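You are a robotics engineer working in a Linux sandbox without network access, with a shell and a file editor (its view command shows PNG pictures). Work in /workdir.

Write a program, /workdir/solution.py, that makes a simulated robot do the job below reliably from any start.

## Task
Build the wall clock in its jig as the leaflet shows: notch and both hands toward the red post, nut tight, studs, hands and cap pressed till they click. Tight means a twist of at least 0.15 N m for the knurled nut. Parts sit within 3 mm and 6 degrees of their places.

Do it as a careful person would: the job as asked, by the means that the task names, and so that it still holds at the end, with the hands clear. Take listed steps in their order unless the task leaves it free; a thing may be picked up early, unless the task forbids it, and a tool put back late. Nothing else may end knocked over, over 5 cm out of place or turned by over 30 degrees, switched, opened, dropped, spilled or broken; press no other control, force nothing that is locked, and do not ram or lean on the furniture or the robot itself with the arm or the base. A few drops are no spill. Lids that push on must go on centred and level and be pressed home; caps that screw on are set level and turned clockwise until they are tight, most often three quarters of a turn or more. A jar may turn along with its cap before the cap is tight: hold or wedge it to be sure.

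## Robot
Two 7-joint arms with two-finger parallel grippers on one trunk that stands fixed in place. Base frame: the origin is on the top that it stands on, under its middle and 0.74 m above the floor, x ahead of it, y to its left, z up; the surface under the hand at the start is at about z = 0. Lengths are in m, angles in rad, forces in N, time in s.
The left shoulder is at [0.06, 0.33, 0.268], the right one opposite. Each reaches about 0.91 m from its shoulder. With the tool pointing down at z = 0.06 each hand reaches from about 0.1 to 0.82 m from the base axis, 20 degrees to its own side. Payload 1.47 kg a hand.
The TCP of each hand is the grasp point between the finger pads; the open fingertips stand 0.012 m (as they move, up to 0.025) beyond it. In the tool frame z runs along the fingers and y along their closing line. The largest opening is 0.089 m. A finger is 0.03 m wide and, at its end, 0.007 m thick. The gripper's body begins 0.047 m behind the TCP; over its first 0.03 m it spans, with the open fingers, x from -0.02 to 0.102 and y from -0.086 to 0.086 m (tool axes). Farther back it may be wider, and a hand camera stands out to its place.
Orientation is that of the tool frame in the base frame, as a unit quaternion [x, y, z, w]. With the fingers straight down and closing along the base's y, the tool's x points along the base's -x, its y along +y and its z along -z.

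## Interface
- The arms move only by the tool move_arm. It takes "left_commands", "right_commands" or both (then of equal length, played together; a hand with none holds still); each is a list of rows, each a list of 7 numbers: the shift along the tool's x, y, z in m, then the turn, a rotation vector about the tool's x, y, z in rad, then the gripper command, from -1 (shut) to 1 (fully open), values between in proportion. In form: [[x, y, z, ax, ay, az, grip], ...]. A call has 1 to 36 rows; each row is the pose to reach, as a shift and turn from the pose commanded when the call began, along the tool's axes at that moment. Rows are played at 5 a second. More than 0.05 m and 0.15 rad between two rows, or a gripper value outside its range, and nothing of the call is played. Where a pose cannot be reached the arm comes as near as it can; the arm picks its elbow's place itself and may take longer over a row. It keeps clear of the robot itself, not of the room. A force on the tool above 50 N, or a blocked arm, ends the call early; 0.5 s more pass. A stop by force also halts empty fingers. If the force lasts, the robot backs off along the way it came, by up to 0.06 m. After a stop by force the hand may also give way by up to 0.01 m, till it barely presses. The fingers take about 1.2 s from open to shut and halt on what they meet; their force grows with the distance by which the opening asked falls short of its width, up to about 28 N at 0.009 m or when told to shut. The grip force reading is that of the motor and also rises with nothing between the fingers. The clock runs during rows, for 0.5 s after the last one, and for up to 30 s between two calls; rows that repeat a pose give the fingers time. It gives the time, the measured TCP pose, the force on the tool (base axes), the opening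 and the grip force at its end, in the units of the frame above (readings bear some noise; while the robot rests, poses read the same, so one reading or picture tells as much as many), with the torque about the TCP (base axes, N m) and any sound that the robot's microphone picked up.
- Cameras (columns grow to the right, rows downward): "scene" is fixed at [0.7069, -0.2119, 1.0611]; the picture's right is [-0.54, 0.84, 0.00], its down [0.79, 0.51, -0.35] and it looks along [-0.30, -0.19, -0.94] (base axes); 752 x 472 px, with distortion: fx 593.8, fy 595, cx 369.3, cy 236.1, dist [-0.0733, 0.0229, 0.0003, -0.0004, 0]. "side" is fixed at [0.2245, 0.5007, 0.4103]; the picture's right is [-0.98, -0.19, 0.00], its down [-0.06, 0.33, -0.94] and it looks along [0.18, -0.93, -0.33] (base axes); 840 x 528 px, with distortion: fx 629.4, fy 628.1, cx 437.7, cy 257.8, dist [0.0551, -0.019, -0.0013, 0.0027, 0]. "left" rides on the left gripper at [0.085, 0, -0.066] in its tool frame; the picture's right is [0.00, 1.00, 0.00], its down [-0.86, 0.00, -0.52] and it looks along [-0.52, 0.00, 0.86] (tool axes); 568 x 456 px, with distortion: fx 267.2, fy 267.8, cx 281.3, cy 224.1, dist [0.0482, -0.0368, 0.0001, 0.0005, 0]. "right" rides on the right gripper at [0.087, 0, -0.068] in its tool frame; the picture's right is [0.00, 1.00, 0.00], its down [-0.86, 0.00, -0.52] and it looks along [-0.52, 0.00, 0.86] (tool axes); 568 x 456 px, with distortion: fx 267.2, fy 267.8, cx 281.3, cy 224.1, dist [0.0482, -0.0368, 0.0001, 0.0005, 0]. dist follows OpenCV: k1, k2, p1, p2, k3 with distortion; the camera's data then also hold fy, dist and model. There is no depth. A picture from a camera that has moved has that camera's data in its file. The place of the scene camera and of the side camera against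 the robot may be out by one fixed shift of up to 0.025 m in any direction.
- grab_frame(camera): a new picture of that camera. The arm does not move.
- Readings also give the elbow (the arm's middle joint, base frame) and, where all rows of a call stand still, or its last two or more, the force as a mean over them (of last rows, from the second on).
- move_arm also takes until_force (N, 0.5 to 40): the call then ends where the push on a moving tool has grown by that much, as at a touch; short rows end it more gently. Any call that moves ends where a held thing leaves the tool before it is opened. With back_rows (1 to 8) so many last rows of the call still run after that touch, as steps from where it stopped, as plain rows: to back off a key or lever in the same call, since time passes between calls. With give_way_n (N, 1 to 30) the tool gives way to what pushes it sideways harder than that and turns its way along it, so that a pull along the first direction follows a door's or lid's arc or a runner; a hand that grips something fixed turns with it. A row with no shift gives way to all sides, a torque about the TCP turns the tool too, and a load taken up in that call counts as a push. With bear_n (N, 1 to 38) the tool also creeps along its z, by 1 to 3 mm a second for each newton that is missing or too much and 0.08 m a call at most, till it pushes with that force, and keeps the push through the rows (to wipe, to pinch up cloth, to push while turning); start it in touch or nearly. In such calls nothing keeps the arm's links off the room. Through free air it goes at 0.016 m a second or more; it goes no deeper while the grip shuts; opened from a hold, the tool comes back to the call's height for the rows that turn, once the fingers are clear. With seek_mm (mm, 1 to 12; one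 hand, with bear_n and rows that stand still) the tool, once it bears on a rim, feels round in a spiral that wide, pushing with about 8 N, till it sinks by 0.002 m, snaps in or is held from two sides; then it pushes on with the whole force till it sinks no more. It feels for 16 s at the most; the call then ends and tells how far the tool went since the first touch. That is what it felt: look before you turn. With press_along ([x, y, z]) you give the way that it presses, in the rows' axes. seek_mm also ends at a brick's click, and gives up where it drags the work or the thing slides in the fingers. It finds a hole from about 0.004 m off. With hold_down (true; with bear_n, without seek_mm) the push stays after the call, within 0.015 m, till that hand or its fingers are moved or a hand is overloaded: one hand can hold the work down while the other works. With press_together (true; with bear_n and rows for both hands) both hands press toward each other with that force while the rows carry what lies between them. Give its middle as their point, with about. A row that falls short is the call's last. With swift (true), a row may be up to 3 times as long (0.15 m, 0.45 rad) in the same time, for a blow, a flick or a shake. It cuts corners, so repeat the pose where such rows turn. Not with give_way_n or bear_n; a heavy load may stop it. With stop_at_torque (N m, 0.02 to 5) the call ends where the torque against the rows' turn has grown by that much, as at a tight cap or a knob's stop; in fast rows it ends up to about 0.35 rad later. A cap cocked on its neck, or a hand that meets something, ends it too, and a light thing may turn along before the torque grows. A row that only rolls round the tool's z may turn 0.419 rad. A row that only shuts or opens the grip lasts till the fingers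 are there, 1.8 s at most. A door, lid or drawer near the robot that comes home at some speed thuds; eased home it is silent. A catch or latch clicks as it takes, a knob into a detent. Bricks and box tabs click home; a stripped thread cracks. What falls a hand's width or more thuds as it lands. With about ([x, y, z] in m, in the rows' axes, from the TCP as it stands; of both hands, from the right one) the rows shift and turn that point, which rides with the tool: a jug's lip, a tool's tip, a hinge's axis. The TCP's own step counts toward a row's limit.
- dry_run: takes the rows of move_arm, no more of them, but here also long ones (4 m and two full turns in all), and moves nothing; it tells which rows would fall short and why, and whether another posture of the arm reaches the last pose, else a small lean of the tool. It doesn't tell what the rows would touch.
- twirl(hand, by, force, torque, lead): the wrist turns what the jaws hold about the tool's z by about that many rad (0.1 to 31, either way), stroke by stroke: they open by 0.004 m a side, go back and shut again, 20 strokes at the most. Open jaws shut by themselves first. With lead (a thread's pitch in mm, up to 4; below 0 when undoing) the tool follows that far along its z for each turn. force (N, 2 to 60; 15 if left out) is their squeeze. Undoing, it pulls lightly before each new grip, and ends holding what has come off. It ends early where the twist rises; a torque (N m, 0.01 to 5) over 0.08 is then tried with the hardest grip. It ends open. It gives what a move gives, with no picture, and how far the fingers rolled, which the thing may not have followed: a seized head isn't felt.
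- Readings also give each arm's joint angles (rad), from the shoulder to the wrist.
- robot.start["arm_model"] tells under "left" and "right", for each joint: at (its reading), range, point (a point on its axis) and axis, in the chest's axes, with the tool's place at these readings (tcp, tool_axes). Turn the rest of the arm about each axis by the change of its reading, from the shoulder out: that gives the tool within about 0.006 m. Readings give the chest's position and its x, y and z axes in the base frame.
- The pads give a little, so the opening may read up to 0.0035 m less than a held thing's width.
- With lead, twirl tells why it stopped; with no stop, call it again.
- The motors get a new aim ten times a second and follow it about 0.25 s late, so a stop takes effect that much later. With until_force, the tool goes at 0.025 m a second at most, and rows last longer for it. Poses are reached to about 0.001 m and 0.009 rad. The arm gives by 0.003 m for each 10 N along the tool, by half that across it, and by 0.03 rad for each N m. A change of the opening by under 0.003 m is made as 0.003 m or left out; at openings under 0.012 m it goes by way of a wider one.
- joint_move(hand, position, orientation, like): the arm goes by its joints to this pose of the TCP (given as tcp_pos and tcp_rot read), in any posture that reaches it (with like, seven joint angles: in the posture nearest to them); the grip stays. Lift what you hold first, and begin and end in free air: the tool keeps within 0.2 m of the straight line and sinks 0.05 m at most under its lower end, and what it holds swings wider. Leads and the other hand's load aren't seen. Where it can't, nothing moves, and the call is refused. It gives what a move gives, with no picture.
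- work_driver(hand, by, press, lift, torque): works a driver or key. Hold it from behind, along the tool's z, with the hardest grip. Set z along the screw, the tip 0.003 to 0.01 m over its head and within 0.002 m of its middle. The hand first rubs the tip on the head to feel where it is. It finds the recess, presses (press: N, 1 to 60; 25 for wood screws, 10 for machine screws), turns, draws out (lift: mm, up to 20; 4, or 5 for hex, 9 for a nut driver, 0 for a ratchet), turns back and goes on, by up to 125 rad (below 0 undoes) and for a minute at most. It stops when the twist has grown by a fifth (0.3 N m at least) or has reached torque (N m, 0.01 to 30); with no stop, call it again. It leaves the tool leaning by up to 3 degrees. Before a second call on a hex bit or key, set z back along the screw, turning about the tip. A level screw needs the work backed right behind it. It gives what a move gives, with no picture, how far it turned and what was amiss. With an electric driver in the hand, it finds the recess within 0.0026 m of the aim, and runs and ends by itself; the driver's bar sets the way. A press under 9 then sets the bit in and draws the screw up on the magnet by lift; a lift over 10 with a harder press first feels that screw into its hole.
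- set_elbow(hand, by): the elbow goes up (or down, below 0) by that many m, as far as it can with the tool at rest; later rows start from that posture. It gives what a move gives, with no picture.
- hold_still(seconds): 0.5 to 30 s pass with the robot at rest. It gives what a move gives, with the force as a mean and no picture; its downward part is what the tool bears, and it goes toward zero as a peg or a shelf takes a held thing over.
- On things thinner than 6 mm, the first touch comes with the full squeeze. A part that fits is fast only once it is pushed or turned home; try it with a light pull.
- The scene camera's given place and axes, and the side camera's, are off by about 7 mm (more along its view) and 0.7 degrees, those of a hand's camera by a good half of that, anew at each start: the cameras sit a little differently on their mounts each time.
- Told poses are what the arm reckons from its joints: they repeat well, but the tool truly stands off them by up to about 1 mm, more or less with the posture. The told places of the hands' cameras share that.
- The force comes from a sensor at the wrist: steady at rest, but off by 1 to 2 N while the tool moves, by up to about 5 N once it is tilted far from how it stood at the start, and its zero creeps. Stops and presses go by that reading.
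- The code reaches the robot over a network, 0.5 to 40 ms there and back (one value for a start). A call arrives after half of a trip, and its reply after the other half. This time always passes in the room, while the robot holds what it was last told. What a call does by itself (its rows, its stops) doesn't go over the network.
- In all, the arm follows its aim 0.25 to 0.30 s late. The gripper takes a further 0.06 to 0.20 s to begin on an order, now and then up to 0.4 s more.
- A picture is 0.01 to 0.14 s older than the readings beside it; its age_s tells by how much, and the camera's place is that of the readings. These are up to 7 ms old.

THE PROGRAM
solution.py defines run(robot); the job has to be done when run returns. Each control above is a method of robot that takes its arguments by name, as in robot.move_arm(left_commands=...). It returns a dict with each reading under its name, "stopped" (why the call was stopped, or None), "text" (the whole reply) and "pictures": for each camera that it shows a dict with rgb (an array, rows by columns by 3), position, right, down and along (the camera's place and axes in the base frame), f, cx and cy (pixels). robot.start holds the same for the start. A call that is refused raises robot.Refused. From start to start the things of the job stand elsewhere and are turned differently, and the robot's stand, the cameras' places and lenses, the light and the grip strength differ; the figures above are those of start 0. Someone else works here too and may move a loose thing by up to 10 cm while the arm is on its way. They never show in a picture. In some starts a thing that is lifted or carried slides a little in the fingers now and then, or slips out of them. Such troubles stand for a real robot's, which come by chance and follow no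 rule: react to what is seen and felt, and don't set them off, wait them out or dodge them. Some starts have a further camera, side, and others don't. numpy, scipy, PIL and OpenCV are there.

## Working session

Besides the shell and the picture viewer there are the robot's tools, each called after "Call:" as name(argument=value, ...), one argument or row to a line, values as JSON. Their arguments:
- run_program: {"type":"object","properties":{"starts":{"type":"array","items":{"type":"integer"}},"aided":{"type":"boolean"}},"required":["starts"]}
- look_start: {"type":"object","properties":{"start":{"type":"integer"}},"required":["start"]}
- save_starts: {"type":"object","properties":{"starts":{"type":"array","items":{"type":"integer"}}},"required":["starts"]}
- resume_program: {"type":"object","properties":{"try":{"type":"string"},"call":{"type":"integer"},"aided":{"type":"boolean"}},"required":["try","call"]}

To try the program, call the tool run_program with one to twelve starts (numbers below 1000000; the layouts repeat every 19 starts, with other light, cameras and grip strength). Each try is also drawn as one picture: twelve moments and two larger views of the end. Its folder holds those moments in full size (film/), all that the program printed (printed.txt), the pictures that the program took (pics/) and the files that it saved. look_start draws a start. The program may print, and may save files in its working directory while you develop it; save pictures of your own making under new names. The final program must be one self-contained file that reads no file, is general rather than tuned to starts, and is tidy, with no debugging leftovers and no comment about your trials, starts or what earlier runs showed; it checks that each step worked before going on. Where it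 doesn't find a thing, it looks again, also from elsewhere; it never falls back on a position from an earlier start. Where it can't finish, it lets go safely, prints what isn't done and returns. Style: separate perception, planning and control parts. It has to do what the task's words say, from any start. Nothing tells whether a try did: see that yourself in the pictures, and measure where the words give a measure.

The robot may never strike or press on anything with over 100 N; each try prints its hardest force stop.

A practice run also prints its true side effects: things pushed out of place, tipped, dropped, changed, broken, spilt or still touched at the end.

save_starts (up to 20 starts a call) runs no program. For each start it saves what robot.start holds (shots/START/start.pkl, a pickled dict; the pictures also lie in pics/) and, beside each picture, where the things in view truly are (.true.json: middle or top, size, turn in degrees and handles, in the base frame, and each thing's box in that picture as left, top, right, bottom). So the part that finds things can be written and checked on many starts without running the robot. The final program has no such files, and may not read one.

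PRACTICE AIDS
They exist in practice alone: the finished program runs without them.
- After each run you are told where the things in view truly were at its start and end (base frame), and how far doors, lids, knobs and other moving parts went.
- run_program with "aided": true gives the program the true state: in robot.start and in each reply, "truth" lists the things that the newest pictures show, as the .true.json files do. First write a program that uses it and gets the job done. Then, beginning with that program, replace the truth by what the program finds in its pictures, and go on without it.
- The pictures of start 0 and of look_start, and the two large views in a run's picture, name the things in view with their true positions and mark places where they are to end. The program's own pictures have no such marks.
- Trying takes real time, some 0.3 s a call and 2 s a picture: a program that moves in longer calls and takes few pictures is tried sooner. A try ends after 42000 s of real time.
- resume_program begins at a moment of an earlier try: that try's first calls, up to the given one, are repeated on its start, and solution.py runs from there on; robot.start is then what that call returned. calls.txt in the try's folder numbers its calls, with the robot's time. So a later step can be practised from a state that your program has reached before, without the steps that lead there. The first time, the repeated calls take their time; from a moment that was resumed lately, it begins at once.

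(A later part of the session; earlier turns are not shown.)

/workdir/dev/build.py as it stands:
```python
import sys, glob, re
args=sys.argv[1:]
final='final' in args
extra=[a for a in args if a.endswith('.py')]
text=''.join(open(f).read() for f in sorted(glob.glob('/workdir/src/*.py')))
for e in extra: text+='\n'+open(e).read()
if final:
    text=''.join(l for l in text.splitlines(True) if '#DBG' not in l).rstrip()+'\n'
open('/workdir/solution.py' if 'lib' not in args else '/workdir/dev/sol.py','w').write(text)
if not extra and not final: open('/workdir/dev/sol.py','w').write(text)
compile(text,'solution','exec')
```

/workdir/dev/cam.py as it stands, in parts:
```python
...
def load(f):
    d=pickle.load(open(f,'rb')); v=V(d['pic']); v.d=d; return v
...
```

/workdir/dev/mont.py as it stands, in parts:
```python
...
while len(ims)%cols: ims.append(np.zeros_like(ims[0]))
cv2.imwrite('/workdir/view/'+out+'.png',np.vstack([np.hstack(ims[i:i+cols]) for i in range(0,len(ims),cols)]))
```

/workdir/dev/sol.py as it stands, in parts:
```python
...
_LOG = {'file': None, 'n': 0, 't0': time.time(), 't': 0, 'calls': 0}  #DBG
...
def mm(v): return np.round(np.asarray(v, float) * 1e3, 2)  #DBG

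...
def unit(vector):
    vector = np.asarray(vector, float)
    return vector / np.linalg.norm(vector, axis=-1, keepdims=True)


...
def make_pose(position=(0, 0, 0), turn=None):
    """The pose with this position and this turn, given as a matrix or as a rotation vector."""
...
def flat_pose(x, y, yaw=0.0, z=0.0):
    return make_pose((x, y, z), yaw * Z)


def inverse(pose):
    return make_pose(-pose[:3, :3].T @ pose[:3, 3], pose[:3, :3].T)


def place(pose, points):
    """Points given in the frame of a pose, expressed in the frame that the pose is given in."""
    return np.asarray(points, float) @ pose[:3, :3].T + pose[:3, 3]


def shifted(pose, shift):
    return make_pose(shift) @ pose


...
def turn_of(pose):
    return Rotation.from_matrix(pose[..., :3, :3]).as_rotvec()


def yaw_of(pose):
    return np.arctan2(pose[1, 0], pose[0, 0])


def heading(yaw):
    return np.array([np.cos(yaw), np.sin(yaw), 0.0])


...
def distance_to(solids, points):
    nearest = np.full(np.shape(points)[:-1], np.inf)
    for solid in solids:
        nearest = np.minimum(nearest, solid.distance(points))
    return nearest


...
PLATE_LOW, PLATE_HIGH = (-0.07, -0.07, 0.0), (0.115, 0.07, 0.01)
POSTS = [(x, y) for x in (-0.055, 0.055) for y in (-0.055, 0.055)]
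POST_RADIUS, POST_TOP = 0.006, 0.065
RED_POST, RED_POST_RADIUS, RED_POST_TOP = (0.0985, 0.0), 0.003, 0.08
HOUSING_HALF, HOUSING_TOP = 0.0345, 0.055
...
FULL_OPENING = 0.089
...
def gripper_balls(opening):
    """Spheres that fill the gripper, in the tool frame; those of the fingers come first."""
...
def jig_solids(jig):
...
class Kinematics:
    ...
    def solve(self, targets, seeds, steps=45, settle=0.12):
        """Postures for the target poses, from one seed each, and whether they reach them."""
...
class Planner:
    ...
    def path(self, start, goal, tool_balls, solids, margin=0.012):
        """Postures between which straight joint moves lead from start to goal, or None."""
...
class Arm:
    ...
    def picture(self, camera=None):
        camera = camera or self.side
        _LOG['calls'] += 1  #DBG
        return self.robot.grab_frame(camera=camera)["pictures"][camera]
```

```bash
cd /workdir
cat > dev/pk.py <<'E'
import sys, pickle, cv2, numpy as np
# pk.py out cols scale [crop=x0,y0,x1,y1] files.pkl
a=sys.argv[1:]; out,cols,sc=a[0],int(a[1]),float(a[2]); a=a[3:]; crop=None
if a[0].startswith('crop='): crop=[int(x) for x in a[0][5:].split(',')]; a=a[1:]
ims=[]
for f in a:
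    im=pickle.load(open(f,'rb'))['pic']['rgb'][:,:,::-1].copy() if f.endswith('pkl') else cv2.imread(f)
    if crop: im=im[crop[1]:crop[3],crop[0]:crop[2]]
    im=(255*(im/255.)**0.75).astype(np.uint8)
    im=cv2.resize(im,None,fx=sc,fy=sc,interpolation=cv2.INTER_CUBIC if sc>1 else cv2.INTER_AREA)
    cv2.putText(im,f.split('/')[-1][:-4],(2,12),0,0.45,(0,255,0),1); ims.append(im)
h=max(i.shape[0] for i in ims); w=max(i.shape[1] for i in ims)
ims=[cv2.copyMakeBorder(i,0,h-i.shape[0],0,w-i.shape[1],cv2.BORDER_CONSTANT) for i in ims]
while len(ims)%cols: ims.append(np.zeros_like(ims[0]))
cv2.imwrite('/workdir/view/'+out+'.png',np.vstack([np.hstack(ims[i:i+cols]) for i in range(0,len(ims),cols)]))
E
ls runs/007_start13/*.pkl | xargs -n1 basename | tr '\n' ' '; grep -n -A8 "^\[18[0-3] " runs/007_start13/log.txt | cut -c1-150 | head -6; python3 dev/pk.py m 4 0.75 runs/007_start13/0[0-9]_*.pkl  runs/007_start13/*_cap.pkl;  python3 dev/pk.py m2 5 2 crop=200,270,360,420 runs/007_start13/*_held*.pkl runs/007_start0/*_held*.pkl
```

```text
00_survey.pkl 01_survey.pkl 02_survey.pkl 03_survey.pkl 04_survey.pkl 05_jig.pkl 06_jig.pkl 07_jig.pkl 08_jig.pkl 09_face.pkl 10_face.pkl 11_board.pkl 12_board.pkl 13_board.pkl 14_board.pkl 15_stud.pkl 16_stud.pkl 17_stud.pkl 18_stud.pkl 19_stud.pkl 20_nut.pkl 21_nut.pkl 22_cap.pkl 23_cap.pkl 24_pre_hanger.pkl 25_grip_hanger.pkl 26_held_hanger.pkl 27_pre_rubber.pkl 28_grip_rubber.pkl 29_held_rubber.pkl 30_pre_brass.pkl 31_grip_brass.pkl 32_held_brass.pkl 33_pre_hour.pkl 34_grip_hour.pkl 35_held_hour.pkl 36_pre_minute.pkl 37_grip_minute.pkl 38_held_minute.pkl 39_pre_nut.pkl 40_grip_nut.pkl 41_held_nut.pkl 42_pre_cap.pkl 43_grip_cap.pkl 44_held_cap.pkl 143:[180 215 161]     joint_move  p [413.8 256.2 127.1]  F [ 0.1 -0.1  0.1] w 24.8 
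144:[181 216 162]     joint_move  p [414.7 256.2  87. ]  F [0.  0.2 0.4] w 24.8 
145:[182 217 162]     hold_still {'seconds': 0.5} p [414.6 256.1  87.4]  F [0.  0.3 0.4] w 24.8 
146-[184 219 164]     move_arm  p [417.4 242.2  61. ] OFF [  3.4   13.8  -23.94] 0.010 F [-0.5  0.3  2.5] w 38.1 stops so far: 1, the hardest at 91 N 
147-[185 220 164]     move_arm  p [417.4 242.2  61.1]  F [-0.1  0.4  0.9] w 38.1 stops so far: 1, the hardest at 91 N
148-[186 221 165]     hold_still {'seconds': 0.5} p [417.4 242.2  61.1]  F [ 0.5 -1.3  2.1] w 38.1 stops so far: 1, the hardest at 91 N
```

View /workdir/view/m.png

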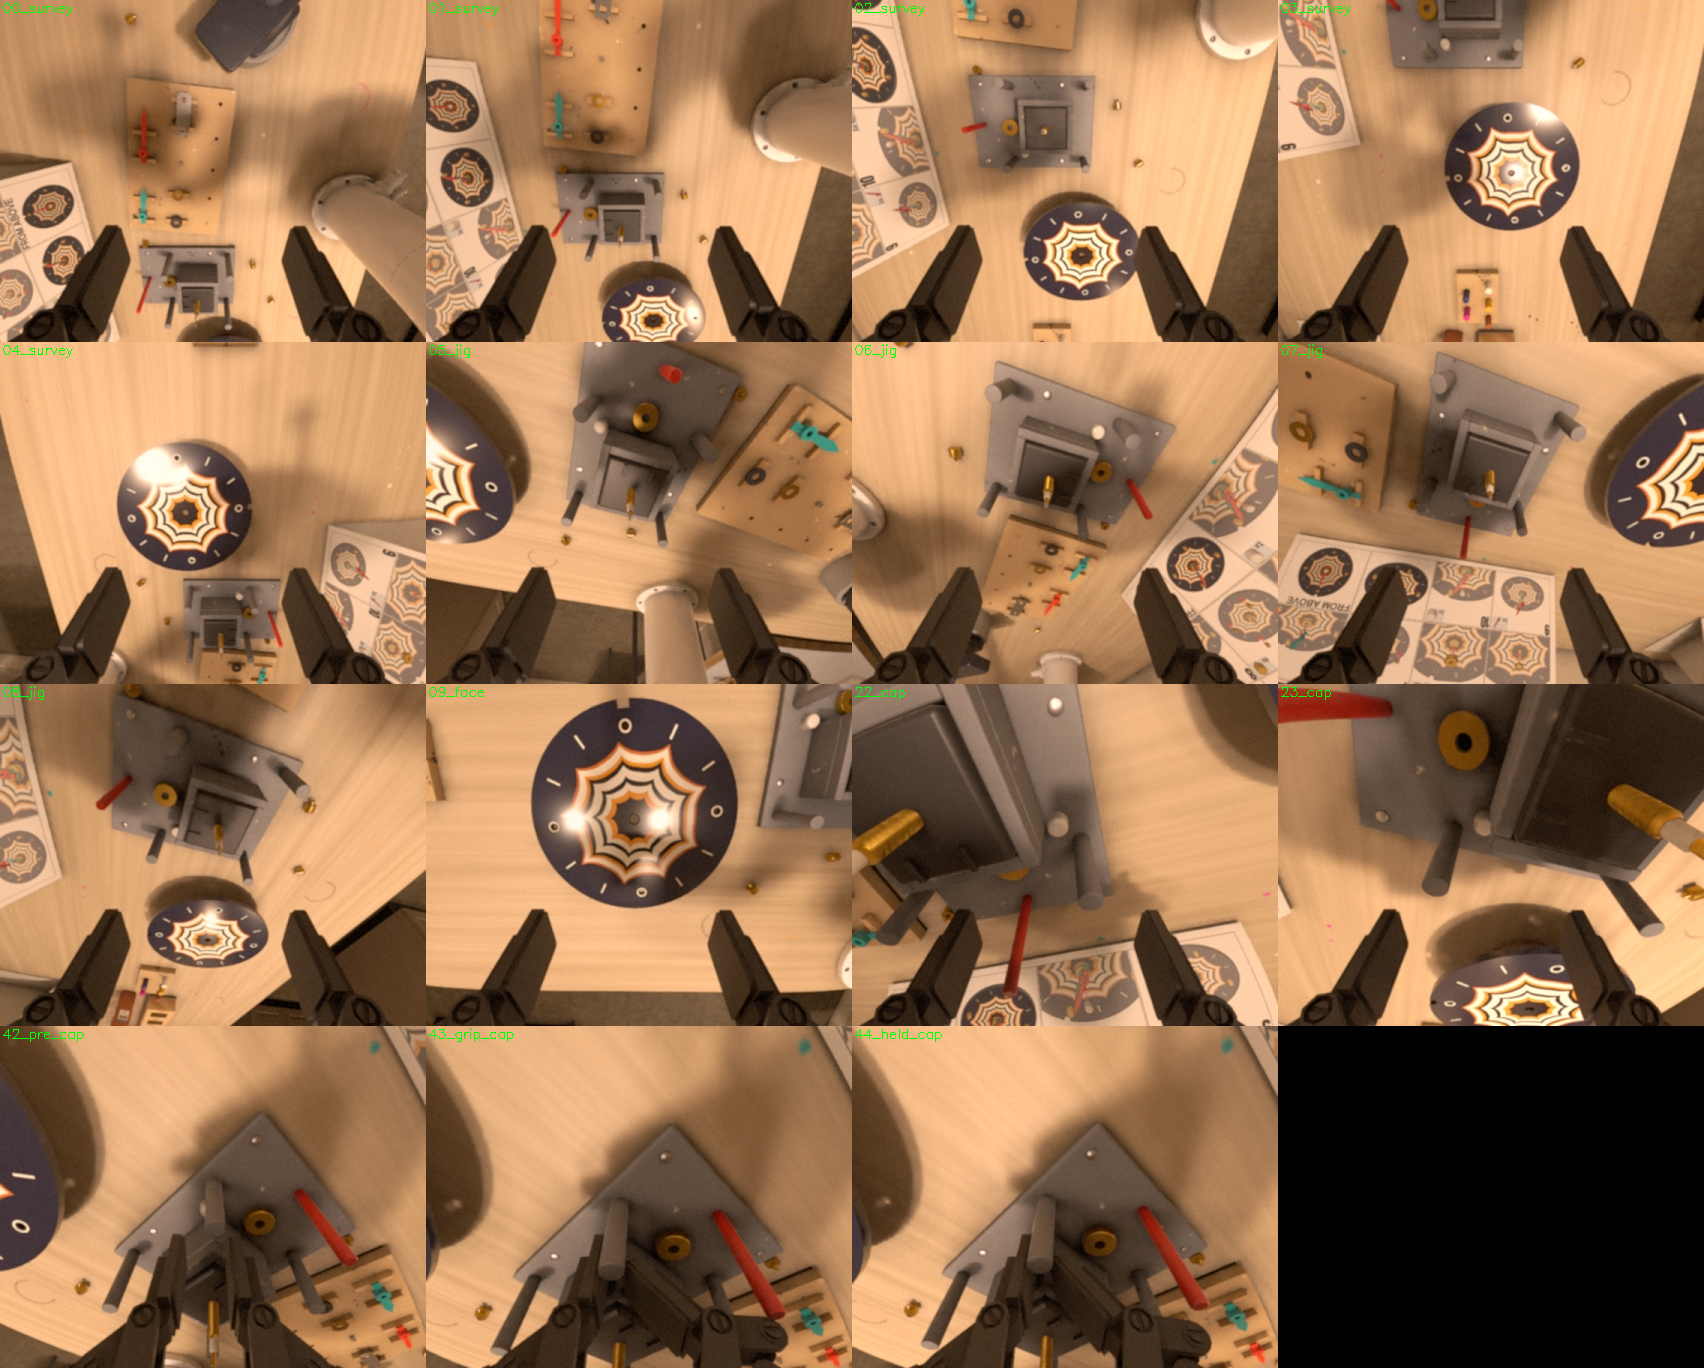

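View /workdir/view/m2.png

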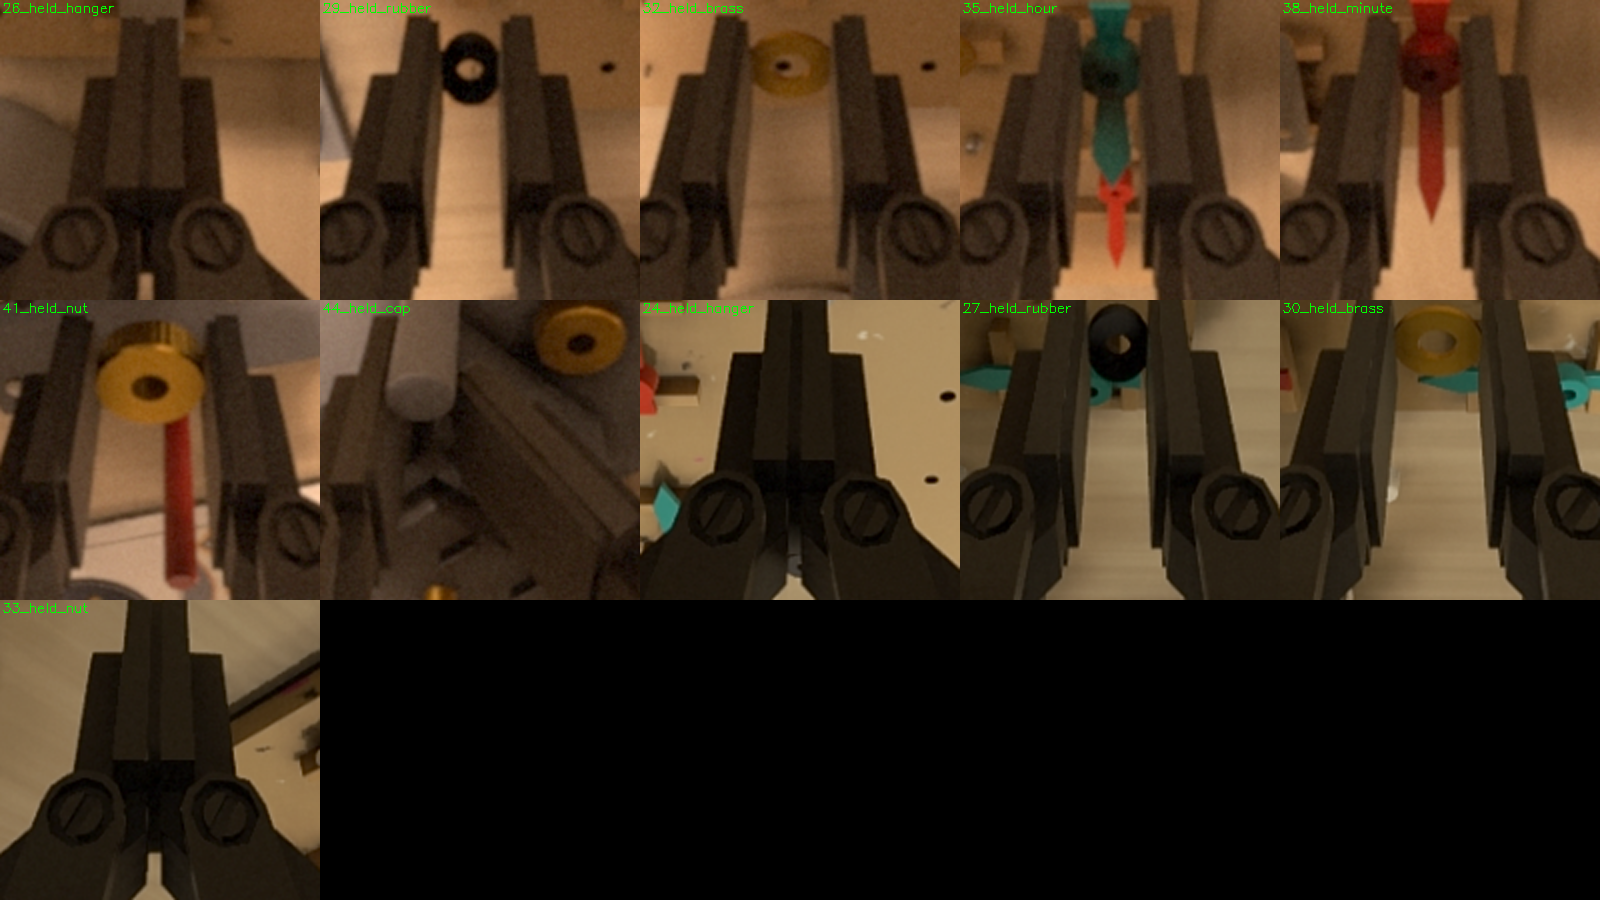

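```bash
cd /workdir
cat > src/20_perception.py <<'E'
# ======================================================================================================================
# Perception
# ======================================================================================================================

class View:
    """A picture and the camera that took it. `mount` corrects the camera's told place; `tool` is the hand it rides on."""

    def __init__(self, picture, mount=np.eye(4), tool=None, opening=FULL_OPENING):
        self.image = np.asarray(picture["rgb"], np.float32)
        self.size = np.array(self.image.shape[1::-1])
        axes = np.array([picture["right"], picture["down"], picture["along"]], float).T
        self.told = make_pose(picture["position"], Rotation.from_matrix(axes).as_matrix())
        self.pose = self.told @ mount
        self.focal = np.array([picture["f"], picture.get("fy", picture["f"])], float)
        self.centre = np.array([picture["cx"], picture["cy"]], float)
        self.distortion = np.array(picture.get("dist", np.zeros(5)), float)
        self.tool, self.opening = tool, opening

    @property
    def eye(self):
        return self.pose[:3, 3]

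    def project(self, points, pose=None):
        """Pixels of points in the base frame; those behind or far beside the camera land outside the picture."""
        pose = self.pose if pose is None else pose
        local = (np.asarray(points, float) - pose[:3, 3]) @ pose[:3, :3]
        depth = np.maximum(local[..., 2], np.hypot(local[..., 0], local[..., 1]) / 1.7 + 1e-9)
        x, y = local[..., 0] / depth, local[..., 1] / depth
        k1, k2, p1, p2, k3 = self.distortion
        square = x * x + y * y
        capped = np.minimum(square, 1.9)
        radial = 1 + capped * (k1 + capped * (k2 + capped * k3))
        return np.stack([x * radial + 2 * p1 * x * y + p2 * (square + 2 * x * x),
                         y * radial + 2 * p2 * x * y + p1 * (square + 2 * y * y)], -1) * self.focal + self.centre

    def rays(self, pixels):
        pixels = np.asarray(pixels, float)
        flat = cv2.undistortPoints(((pixels - self.centre) / self.focal).reshape(-1, 1, 2), np.eye(3), self.distortion)
        return unit(np.c_[flat.reshape(-1, 2), np.ones(len(flat))] @ self.pose[:3, :3].T).reshape(*pixels.shape[:-1], 3)

    def on_level(self, pixels, height):
        rays = self.rays(pixels)
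        return self.eye + rays * ((height - self.eye[2]) / np.minimum(rays[..., 2], -1e-6))[..., None]

    def scale(self, point):
        """Pixels per metre at a point."""
        return self.focal[0] / max((point - self.eye) @ self.pose[:3, 2], 0.02)

    def open_area(self, margin=0.002):
        """1 where the gripper does not stand in the picture, else 0."""
        area = np.ones(self.image.shape[:2], np.float32)
        if self.tool is not None:
            balls = gripper_balls(self.opening)
            balls = balls[(balls[:, 2] > -0.08) & (balls[:, 0] < 0.03)]
            centres = place(self.tool, balls[:, :3])
            for centre, pixel, radius in zip(centres, self.project(centres), balls[:, 3]):
                cv2.circle(area, tuple(np.round(pixel).astype(int).tolist()),
                           int(1.1 * (radius + margin) * self.scale(centre)), 0, -1)
        return area

    def sees(self, points, solids, margin=0.002):
        """Which points lie in the picture, with neither the gripper nor a solid in front."""
        points = np.asarray(points, float)
        toward = self.eye - points
        length = np.linalg.norm(toward, axis=-1, keepdims=True)
        seen = sample(self.open_area(margin), self.project(points)) > 0.99
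        if solids and seen.any():
            steps = np.minimum(np.geomspace(0.0015, 0.4, 45)[:, None, None], length[seen] * 0.9)
            seen[seen] = distance_to(solids, points[seen] + steps * (toward / length)[seen]).min(0) > -0.0002
        return seen


def sample(image, pixels):
    """Interpolated values of an image at pixels of any shape; 0 outside."""
    flat = np.asarray(pixels, np.float32).reshape(-1, 2)
    padded = np.pad(flat, ((0, -len(flat) % 512), (0, 0))).reshape(-1, 512, 2) if len(flat) else np.zeros((1, 1, 2), "f")
    values = cv2.remap(image, padded, None, cv2.INTER_LINEAR, borderMode=cv2.BORDER_CONSTANT)
    return values.reshape(-1, *image.shape[2:])[:len(flat)].reshape(*np.shape(pixels)[:-1], *image.shape[2:])


# ----------------------------------------------------------------------------------------------------------------------
# Fitting the edges of a known shape to pictures
# ----------------------------------------------------------------------------------------------------------------------

class Outline:
    """The edges of a shape, in the shape's own frame."""

    def __init__(self, spacing):
        self.spacing = spacing
        self.fixed, self.columns = [], []

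    def line(self, start, end):
        start, end = np.array(start, float), np.array(end, float)
        count = max(2, int(np.linalg.norm(end - start) / self.spacing))
        shares = (np.arange(count)[:, None] + 0.5) / count
        self.fixed.append((start + shares * (end - start), np.tile(unit(end - start), (count, 1))))
        return self

    def polygon(self, corners, z):
        for start, end in zip(corners, [*corners[1:], corners[0]]):
            self.line((*start, z), (*end, z))
        return self

    def rectangle(self, low, high, z):
        return self.polygon([(low[0], low[1]), (high[0], low[1]), (high[0], high[1]), (low[0], high[1])], z)

    def circle(self, centre, radius, z, start=0.0, end=2 * np.pi):
        count = max(int(radius * (end - start) / self.spacing), int(2.6 * (end - start)), 2)
        angles = start + (np.arange(count) + 0.5) / count * (end - start)
        cos, sin = np.cos(angles), np.sin(angles)
        self.fixed.append((np.c_[centre[0] + radius * cos, centre[1] + radius * sin, 0 * cos + z], np.c_[-sin, cos, 0 * cos]))
        return self

    def column(self, centre, radius, low, high):
        """The two sides of an upright cylinder, which depend on where it is seen from."""
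        self.columns.append((np.array([*centre, 0.0]), radius, low, high))
        return self

    def seen_from(self, eye):
        """Points on the edges and their directions; every edge runs counter-clockwise round what it bounds."""
        parts = list(self.fixed)
        for centre, radius, low, high in self.columns:
            away = (eye - centre)[:2]
            if np.linalg.norm(away) > 2 * radius:
                count = max(3, int(2 * (high - low) / self.spacing))
                heights = low + (np.arange(count)[:, None] + 0.5) / count * (high - low)
                for side in (-1, 1):
                    yaw = np.arctan2(away[1], away[0]) + side * np.arccos(radius / np.linalg.norm(away))
                    parts.append((centre + radius * heading(yaw) + heights * Z, np.tile(side * Z, (count, 1))))
        self.ids = np.concatenate([np.full(len(p[0]), i) for i, p in enumerate(parts)])  #DBG
        return np.concatenate([part[0] for part in parts]), np.concatenate([part[1] for part in parts])


class Edges:
    """The visible edge points of an outline in one view, and where the picture shows them."""

    def __init__(self, view, outline, pose, solids, image=None, margin=0.002):
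        points, directions = outline.seen_from(place(inverse(pose), view.eye))
        seen = view.sees(place(pose, points), solids, margin)
        self.view, self.points, self.directions = view, points[seen], directions[seen]
        self.image = view.image if image is None else image
        self.found = self.normals = self.weights = None
        self.ids = outline.ids[seen]  #DBG

    def contrast(self, pixels, normals):
        """The step in colour across edges with these normals."""
        along = normals[..., ::-1] * (1, -1)
        step = sum(sample(self.image, pixels + 0.75 * normals + slide * along)
                   - sample(self.image, pixels - 0.75 * normals + slide * along) for slide in (-1.0, 0.0, 1.0)) / 3
        inside = np.all((pixels > 2) & (pixels < self.view.size - 3), -1)
        return (np.maximum(step, 0) if self.image.ndim == 2 else np.linalg.norm(step, axis=-1)) * inside

    def projected(self, pose, camera=None):
        pixels = self.view.project(place(pose, self.points), camera)
        along = self.view.project(place(pose, self.points + 1e-4 * self.directions), camera) - pixels + 1e-9
        return pixels, unit(along[:, ::-1] * (1, -1))

    def best_shift(self, pose, reach):
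        """The shift in the picture, of at most `reach` pixels, at which the edges match best, and that match."""
        pixels, normals = self.projected(pose)
        steps = np.arange(-reach, reach + 0.1, 1.0 if reach < 12 else 1.5)
        shifts = np.stack(np.meshgrid(steps, steps), -1).reshape(-1, 1, 2)
        every = slice(None, None, len(pixels) // 200 + 1)
        match = np.minimum(self.contrast(pixels[every] + shifts, normals[every]), 14).mean(1)
        return shifts[np.argmax(match), 0], match.max()

    def search(self, pose, reach, camera=None, shift=0.0):
        """Looks across each edge point, `reach` pixels either way, for the nearest clear edge."""
        pixels, self.normals = self.projected(pose, camera)
        pixels = pixels + shift
        offsets = np.arange(-reach - 0.5, reach + 0.6, 0.5)
        strength = self.contrast(pixels[:, None] + offsets[:, None] * self.normals[:, None], self.normals[:, None])
        left, middle, right = strength[:, :-2], strength[:, 1:-1], strength[:, 2:]
        merit = np.sqrt(middle) * ((middle >= left) & (middle > right)) * np.exp(-0.5 * (offsets[1:-1] / reach) ** 2)
        rows, best = np.arange(len(pixels)), np.argmax(merit, 1)
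        left, middle, right = left[rows, best], middle[rows, best], right[rows, best]
        fine = np.clip((right - left) / np.maximum(2 * middle - left - right, 1e-6) / 2, -0.5, 0.5)
        self.found = pixels + (offsets[1:-1][best] + 0.5 * fine)[:, None] * self.normals
        self.weights = np.clip((middle - 3) / 14, 0, 1) * (merit[rows, best] > 0)

    def errors(self, pose, camera=None):
        return ((self.view.project(place(pose, self.points), camera) - self.found) * self.normals).sum(1)

    def support(self, pose, camera=None, within=0.8):
        """The share of the edge points that the picture bears out."""
        return float(np.mean((np.abs(self.errors(pose, camera)) < within) & (self.weights > 0.2))) if len(self.points) else 0.0


def refine(edge_sets, model, spreads, reaches=(4, 2.5, 1.5), shifts=None):
    """Finds the parameters for which `model` (parameters, index of the view -> pose, camera pose) fits the edges.

    `spreads` tells how far each parameter is likely to be from 0."""
    spreads = np.array(spreads, float)
    values = np.zeros(len(spreads))
    for stage, reach in enumerate(reaches):
        for index, edges in enumerate(edge_sets):
            pose, camera = model(values * spreads, index)
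            edges.search(pose, reach, camera, shifts[index] if shifts and not stage else 0.0)
        weights = np.concatenate([edges.weights for edges in edge_sets])

        def errors(trial):
            return np.concatenate([edges.errors(*model(trial * spreads, index)) for index, edges in enumerate(edge_sets)])

        for iteration in range(5):
            error = errors(values)
            if iteration in (0, 2):
                slope = np.stack([errors(values + 1e-3 * step) - error for step in np.eye(len(values))], 1) / 1e-3
            tolerance = 0.3 * reach if stage or iteration or not shifts else 1e3
            trust = 2.0 * weights / (1 + (error / tolerance) ** 2)
            values -= np.linalg.solve(slope.T @ (slope * trust[:, None]) + np.eye(len(values)), slope.T @ (trust * error) + values)
    return values * spreads


def fit_outline(views, outline, guess, solids=(), spreads=(0.004, 0.004, 0.001, 0.001, 0.001, 0.05), reach=0, filter=None,
                reaches=(4, 2.5, 1.5), margin=0.002):
    """The pose near the guess at which an outline fits the views, and the share of its edges that was found."""
    edge_sets = [Edges(view, outline, guess, solids, filter and filter(view), margin) for view in views]
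    edge_sets = [edges for edges in edge_sets if len(edges.points) >= 8]
    if not edge_sets:
        return guess, 0.0
    shifts = [edges.best_shift(guess, reach)[0] for edges in edge_sets] if reach else None
    change = refine(edge_sets, lambda p, index: (guess @ make_pose(p[:3], p[3:]), None), spreads, reaches, shifts)
    pose = guess @ make_pose(change[:3], change[3:])
    _LOG['edges'] = (edge_sets, pose)  #DBG
    return pose, float(np.average([edges.support(pose) for edges in edge_sets], weights=[len(e.points) for e in edge_sets]))


def jig_outline():
    outline = Outline(0.004).rectangle(PLATE_LOW, PLATE_HIGH, PLATE_HIGH[2])
    outline.rectangle((-HOUSING_HALF,) * 2, (HOUSING_HALF,) * 2, HOUSING_TOP)
    for post in POSTS:
        outline.circle(post, POST_RADIUS, POST_TOP).column(post, POST_RADIUS, 0.02, POST_TOP - 0.002)
    return outline.column(RED_POST, RED_POST_RADIUS, 0.015, RED_POST_TOP - 0.002)


def calibrate(views, jig):
    """The hand camera's correction and the jig's pose, from views of the jig with the wrist turned in various ways."""
    mount = inverse(views[0].told) @ views[0].pose
    for reach in (21, 0):
        edge_sets = [Edges(view, jig_outline(), jig, jig_solids(jig), margin=0.008 if reach else 0.003) for view in views]
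        shifts = [edges.best_shift(jig, reach)[0] for edges in edge_sets] if reach else None

        def model(p, index):
            camera = views[index].told @ mount @ make_pose(p[:3], p[3:6])
            return jig @ flat_pose(*p[6:9]), shifted(camera, p[9 + 3 * index:12 + 3 * index])

        spreads = [0.006] * 3 + [0.012] * 3 + [0.01, 0.01, 0.05] + [0.0001] * 3 * len(views)
        change = refine(edge_sets, model, spreads, (6, 4, 3) if reach else (3, 2, 1.5), shifts)
        support = np.mean([edges.support(*model(change, index)) for index, edges in enumerate(edge_sets)])
        _LOG['calib'] = (edge_sets, [model(change, i) for i in range(len(views))], change)  #DBG
        mount, jig = mount @ make_pose(change[:3], change[3:6]), jig @ flat_pose(*change[6:9])
        for view in views:
            view.pose = view.told @ mount
    return mount, jig, support


E
cat > dev/dv.py <<'E'
import sys, glob; sys.path.insert(0,'/workdir/dev')
import sol; from sol import *; import truth as tr
sol.log=log=lambda *a: None
def load(f,mount=np.eye(4)):
    d=pickle.load(open(f,'rb')); v=View(d['pic'],mount,d.get('tool'),d.get('w',0.089)); v.d=d; v.name=f.split('/')[-1][:-4]; return v
def views(run,pat,mount=np.eye(4)): return [load(f,mount) for f in sorted(glob.glob(f'/workdir/runs/{run}/*_{pat}.pkl'))]
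def tjig(s):
    o,a=tr.jig(s); return flat_pose(o[0],o[1],a)
def draw(e,pose,camera=None,sc=3,pad=15,maxs=560):
    px=e.view.project(place(pose,e.points),camera); lo=np.maximum(px.min(0)-pad,0).astype(int); hi=np.minimum(px.max(0)+pad,e.view.size).astype(int)
    sc=min(sc,maxs/(hi-lo).max())
    im=(255*(e.view.image[lo[1]:hi[1],lo[0]:hi[0],::-1]/255)**0.75).astype(np.uint8); im=cv2.resize(im,None,fx=sc,fy=sc,interpolation=cv2.INTER_CUBIC)
    er=e.errors(pose,camera)
    for p,x,w in zip(px,er,e.weights):
        cv2.circle(im,tuple((((p-lo+.5)*sc-.5)*8).astype(int).tolist()),8,(0,255,0) if abs(x)<.8 and w>.2 else (255,0,255),-1,cv2.LINE_AA,3)
    return im
def mont(ims,cols,out='m'):
    h=max(i.shape[0] for i in ims); w=max(i.shape[1] for i in ims)
    ims=[cv2.copyMakeBorder(i,0,h-i.shape[0],0,w-i.shape[1],cv2.BORDER_CONSTANT) for i in ims]
    while len(ims)%cols: ims.append(np.zeros_like(ims[0]))
    cv2.imwrite('/workdir/view/'+out+'.png',np.vstack([np.hstack(ims[i:i+cols]) for i in range(0,len(ims),cols)]))
def rect(v,T,xr,yr,res,grid=0.01,gain=1.0):
    xs=np.arange(xr[0],xr[1],res); ys=np.arange(yr[1],yr[0],-res)
    P=place(T,np.stack([*np.meshgrid(xs,ys),np.zeros((len(ys),len(xs)))],-1))
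    im=np.mean([cv2.remap(w.image[:,:,::-1].copy(),w.project(P).astype(np.float32),None,cv2.INTER_CUBIC) for w in (v if isinstance(v,list) else [v])],0)
    im=(255*np.clip(im/255.*gain,0,1)**0.7).astype(np.uint8); ov=im.copy()
    for g in np.arange(np.ceil(xr[0]/grid),xr[1]/grid):
        c=int(round((g*grid-xr[0])/res)); cv2.line(ov,(c,0),(c,len(ys)),(255,255,0),1)
        if g%2==0: [cv2.putText(i,'%d'%round(g*grid*1e3),(c+1,10),0,0.35,(0,0,255),1) for i in (im,ov)]
    for g in np.arange(np.ceil(yr[0]/grid),yr[1]/grid):
        c=int(round((yr[1]-g*grid)/res)); cv2.line(ov,(0,c),(len(xs),c),(255,255,0),1)
        if g%2==0: [cv2.putText(i,'%d'%round(g*grid*1e3),(0,c-1),0,0.35,(0,0,255),1) for i in (im,ov)]
    return cv2.addWeighted(im,0.8,ov,0.2,0)
def dims(items,make,d0,prior=0.001,slop=None,rounds=(3,2,1.5),solids=lambda p:[]):
    """items: list of (views,pose); make(d)->outline; fits d and one pose for each item"""
    keys=list(d0); d=dict(d0); poses=[p for v,p in items]; slop=np.array(slop or [.001,.001,.001,.002,.002,.02])
    for reach in rounds:
        o=make(d); sets=[]
        for k,(vs,_) in enumerate(items):
            for v in vs:
                e=Edges(v,o,poses[k],solids(poses[k]))
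                if len(e.points)<8: continue
                eye=place(inverse(poses[k]),v.eye); P,_=o.seen_from(eye); seen=v.sees(place(poses[k],P),solids(poses[k])); e.search(poses[k],reach)
                D=[]
                for key in keys:
                    P2,_=make({**d,key:d[key]+1e-8}).seen_from(eye)
                    if len(P2)!=len(P): P2,_=make({**d,key:d[key]-1e-8}).seen_from(eye); P2=2*P-P2
                    D.append((P2-P)[seen]/1e-8)
                sets.append((k,e,e.points.copy(),np.array(D)))
        n=len(keys); off=np.array([d[k]-d0[k] for k in keys])
        def res(x):
            r=[]
            for k,e,P,D in sets:
                e.points=P+np.tensordot(x[:n]*prior,D,1); q=x[n+6*k:n+6*k+6]*slop; r.append(e.errors(poses[k]@make_pose(q[:3],q[3:]))*np.sqrt(e.weights)/0.3)
            return np.concatenate(r+[x[:n]+off/prior,x[n:]])
        s=least_squares(res,np.zeros(n+6*len(items)),loss='cauchy',f_scale=reach/1.5,max_nfev=12); res(s.x)
        for i,k in enumerate(keys): d[k]+=s.x[i]*prior
        for k in range(len(items)): q=s.x[n+6*k:n+6*k+6]*slop; poses[k]=poses[k]@make_pose(q[:3],q[3:])
    print({k:round(v*1e3,2) for k,v in d.items()},'support',np.round([e.support(poses[k]) for k,e,_,_ in sets],2))
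    return d,poses,[(e,poses[k]) for k,e,_,_ in sets]
E
python3 dev/build.py lib; cat > /tmp/a.py <<'E'
import sys; sys.path.insert(0,'/workdir/dev')
from dv import *
items=[]; M={}
for run,s in (('007_start0',0),('007_start13',13)):
    vs=views(run,'jig'); t=time.time(); mount,jig,sup=calibrate(vs,tjig(s)); M[run]=(mount,jig)
    print(run,mm(mount[:3,3]),turn_of(mount),mm(jig[:3,3]),np.degrees(yaw_of(jig)),sup,time.time()-t); print(mm(sol._LOG['calib'][2][9:]).reshape(-1,3))
    items+=[([v],jig) for v in vs+views(run,'cap',mount)[:2]+views(run,'nut',mount)[:2] if np.linalg.norm(v.eye-jig[:3,3])<0.3]
pickle.dump(M,open('/workdir/dev/mounts.pkl','wb'))
def make(d):
    o=Outline(0.004).rectangle((d['x0'],-d['y']),(d['x1'],d['y']),0.01).rectangle((-d['h'],)*2,(d['h'],)*2,d['hz']).rectangle((-d['m'],)*2,(d['m'],)*2,d['mz'])
    for a in (-1,1):
        for b in (-1,1): o.circle((a*d['p'],b*d['p']),d['pr'],d['pz']).column((a*d['p'],b*d['p']),d['pr'],0.02,0.063)
    o.column((d['r'],0),d['rr'],0.015,0.078).circle((d['r'],0),d['rr'],d['rz'])
    return o.column((0,0),d['s1'],0.064,0.08)
d,poses,sets=dims(items,make,dict(x0=-.07,x1=.115,y=.07,h=.0345,hz=.055,m=.028,mz=.061,p=.055,pr=.006,pz=.065,r=.0985,rr=.003,rz=.08,s1=.004),solids=jig_solids,slop=[.0003]*3+[.001]*3)
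mont([draw(e,p) for e,p in sets[:3]+sets[-3:]],3)
E
python3 /tmp/a.py
```

```text
007_start0 [ 1.84 -4.48  2.73] [-0.007  -0.0039 -0.0043] [ 464.55 -427.59    0.  ] -134.97798606273903 0.7007425735742117 0.32877612113952637
[[-0.01  0.01 -0.04]
 [-0.    0.    0.1 ]
 [ 0.02  0.01  0.  ]
 [-0.   -0.02 -0.06]]
007_start13 [ 2.67 -8.78 -2.06] [-0.0015  0.0007 -0.0017] [357.17 250.89   0.  ] -45.2398597183408 0.6750917548316913 0.3054335117340088
[[ 0.   -0.04 -0.  ]
 [-0.03 -0.    0.02]
 [-0.01  0.03 -0.02]
 [ 0.04  0.01 -0.  ]]
{'x0': np.float64(-69.79), 'x1': np.float64(114.74), 'y': np.float64(69.92), 'h': np.float64(35.61), 'hz': np.float64(57.31), 'm': np.float64(27.69), 'mz': np.float64(60.8), 'p': np.float64(54.67), 'pr': np.float64(5.82), 'pz': np.float64(66.81), 'r': np.float64(97.42), 'rr': np.float64(3.79), 'rz': np.float64(80.94), 's1': np.float64(4.01)} support [0.87 0.89 0.89 0.89 0.73 0.84 0.82 0.84 0.8  0.84 0.73 0.78]
```

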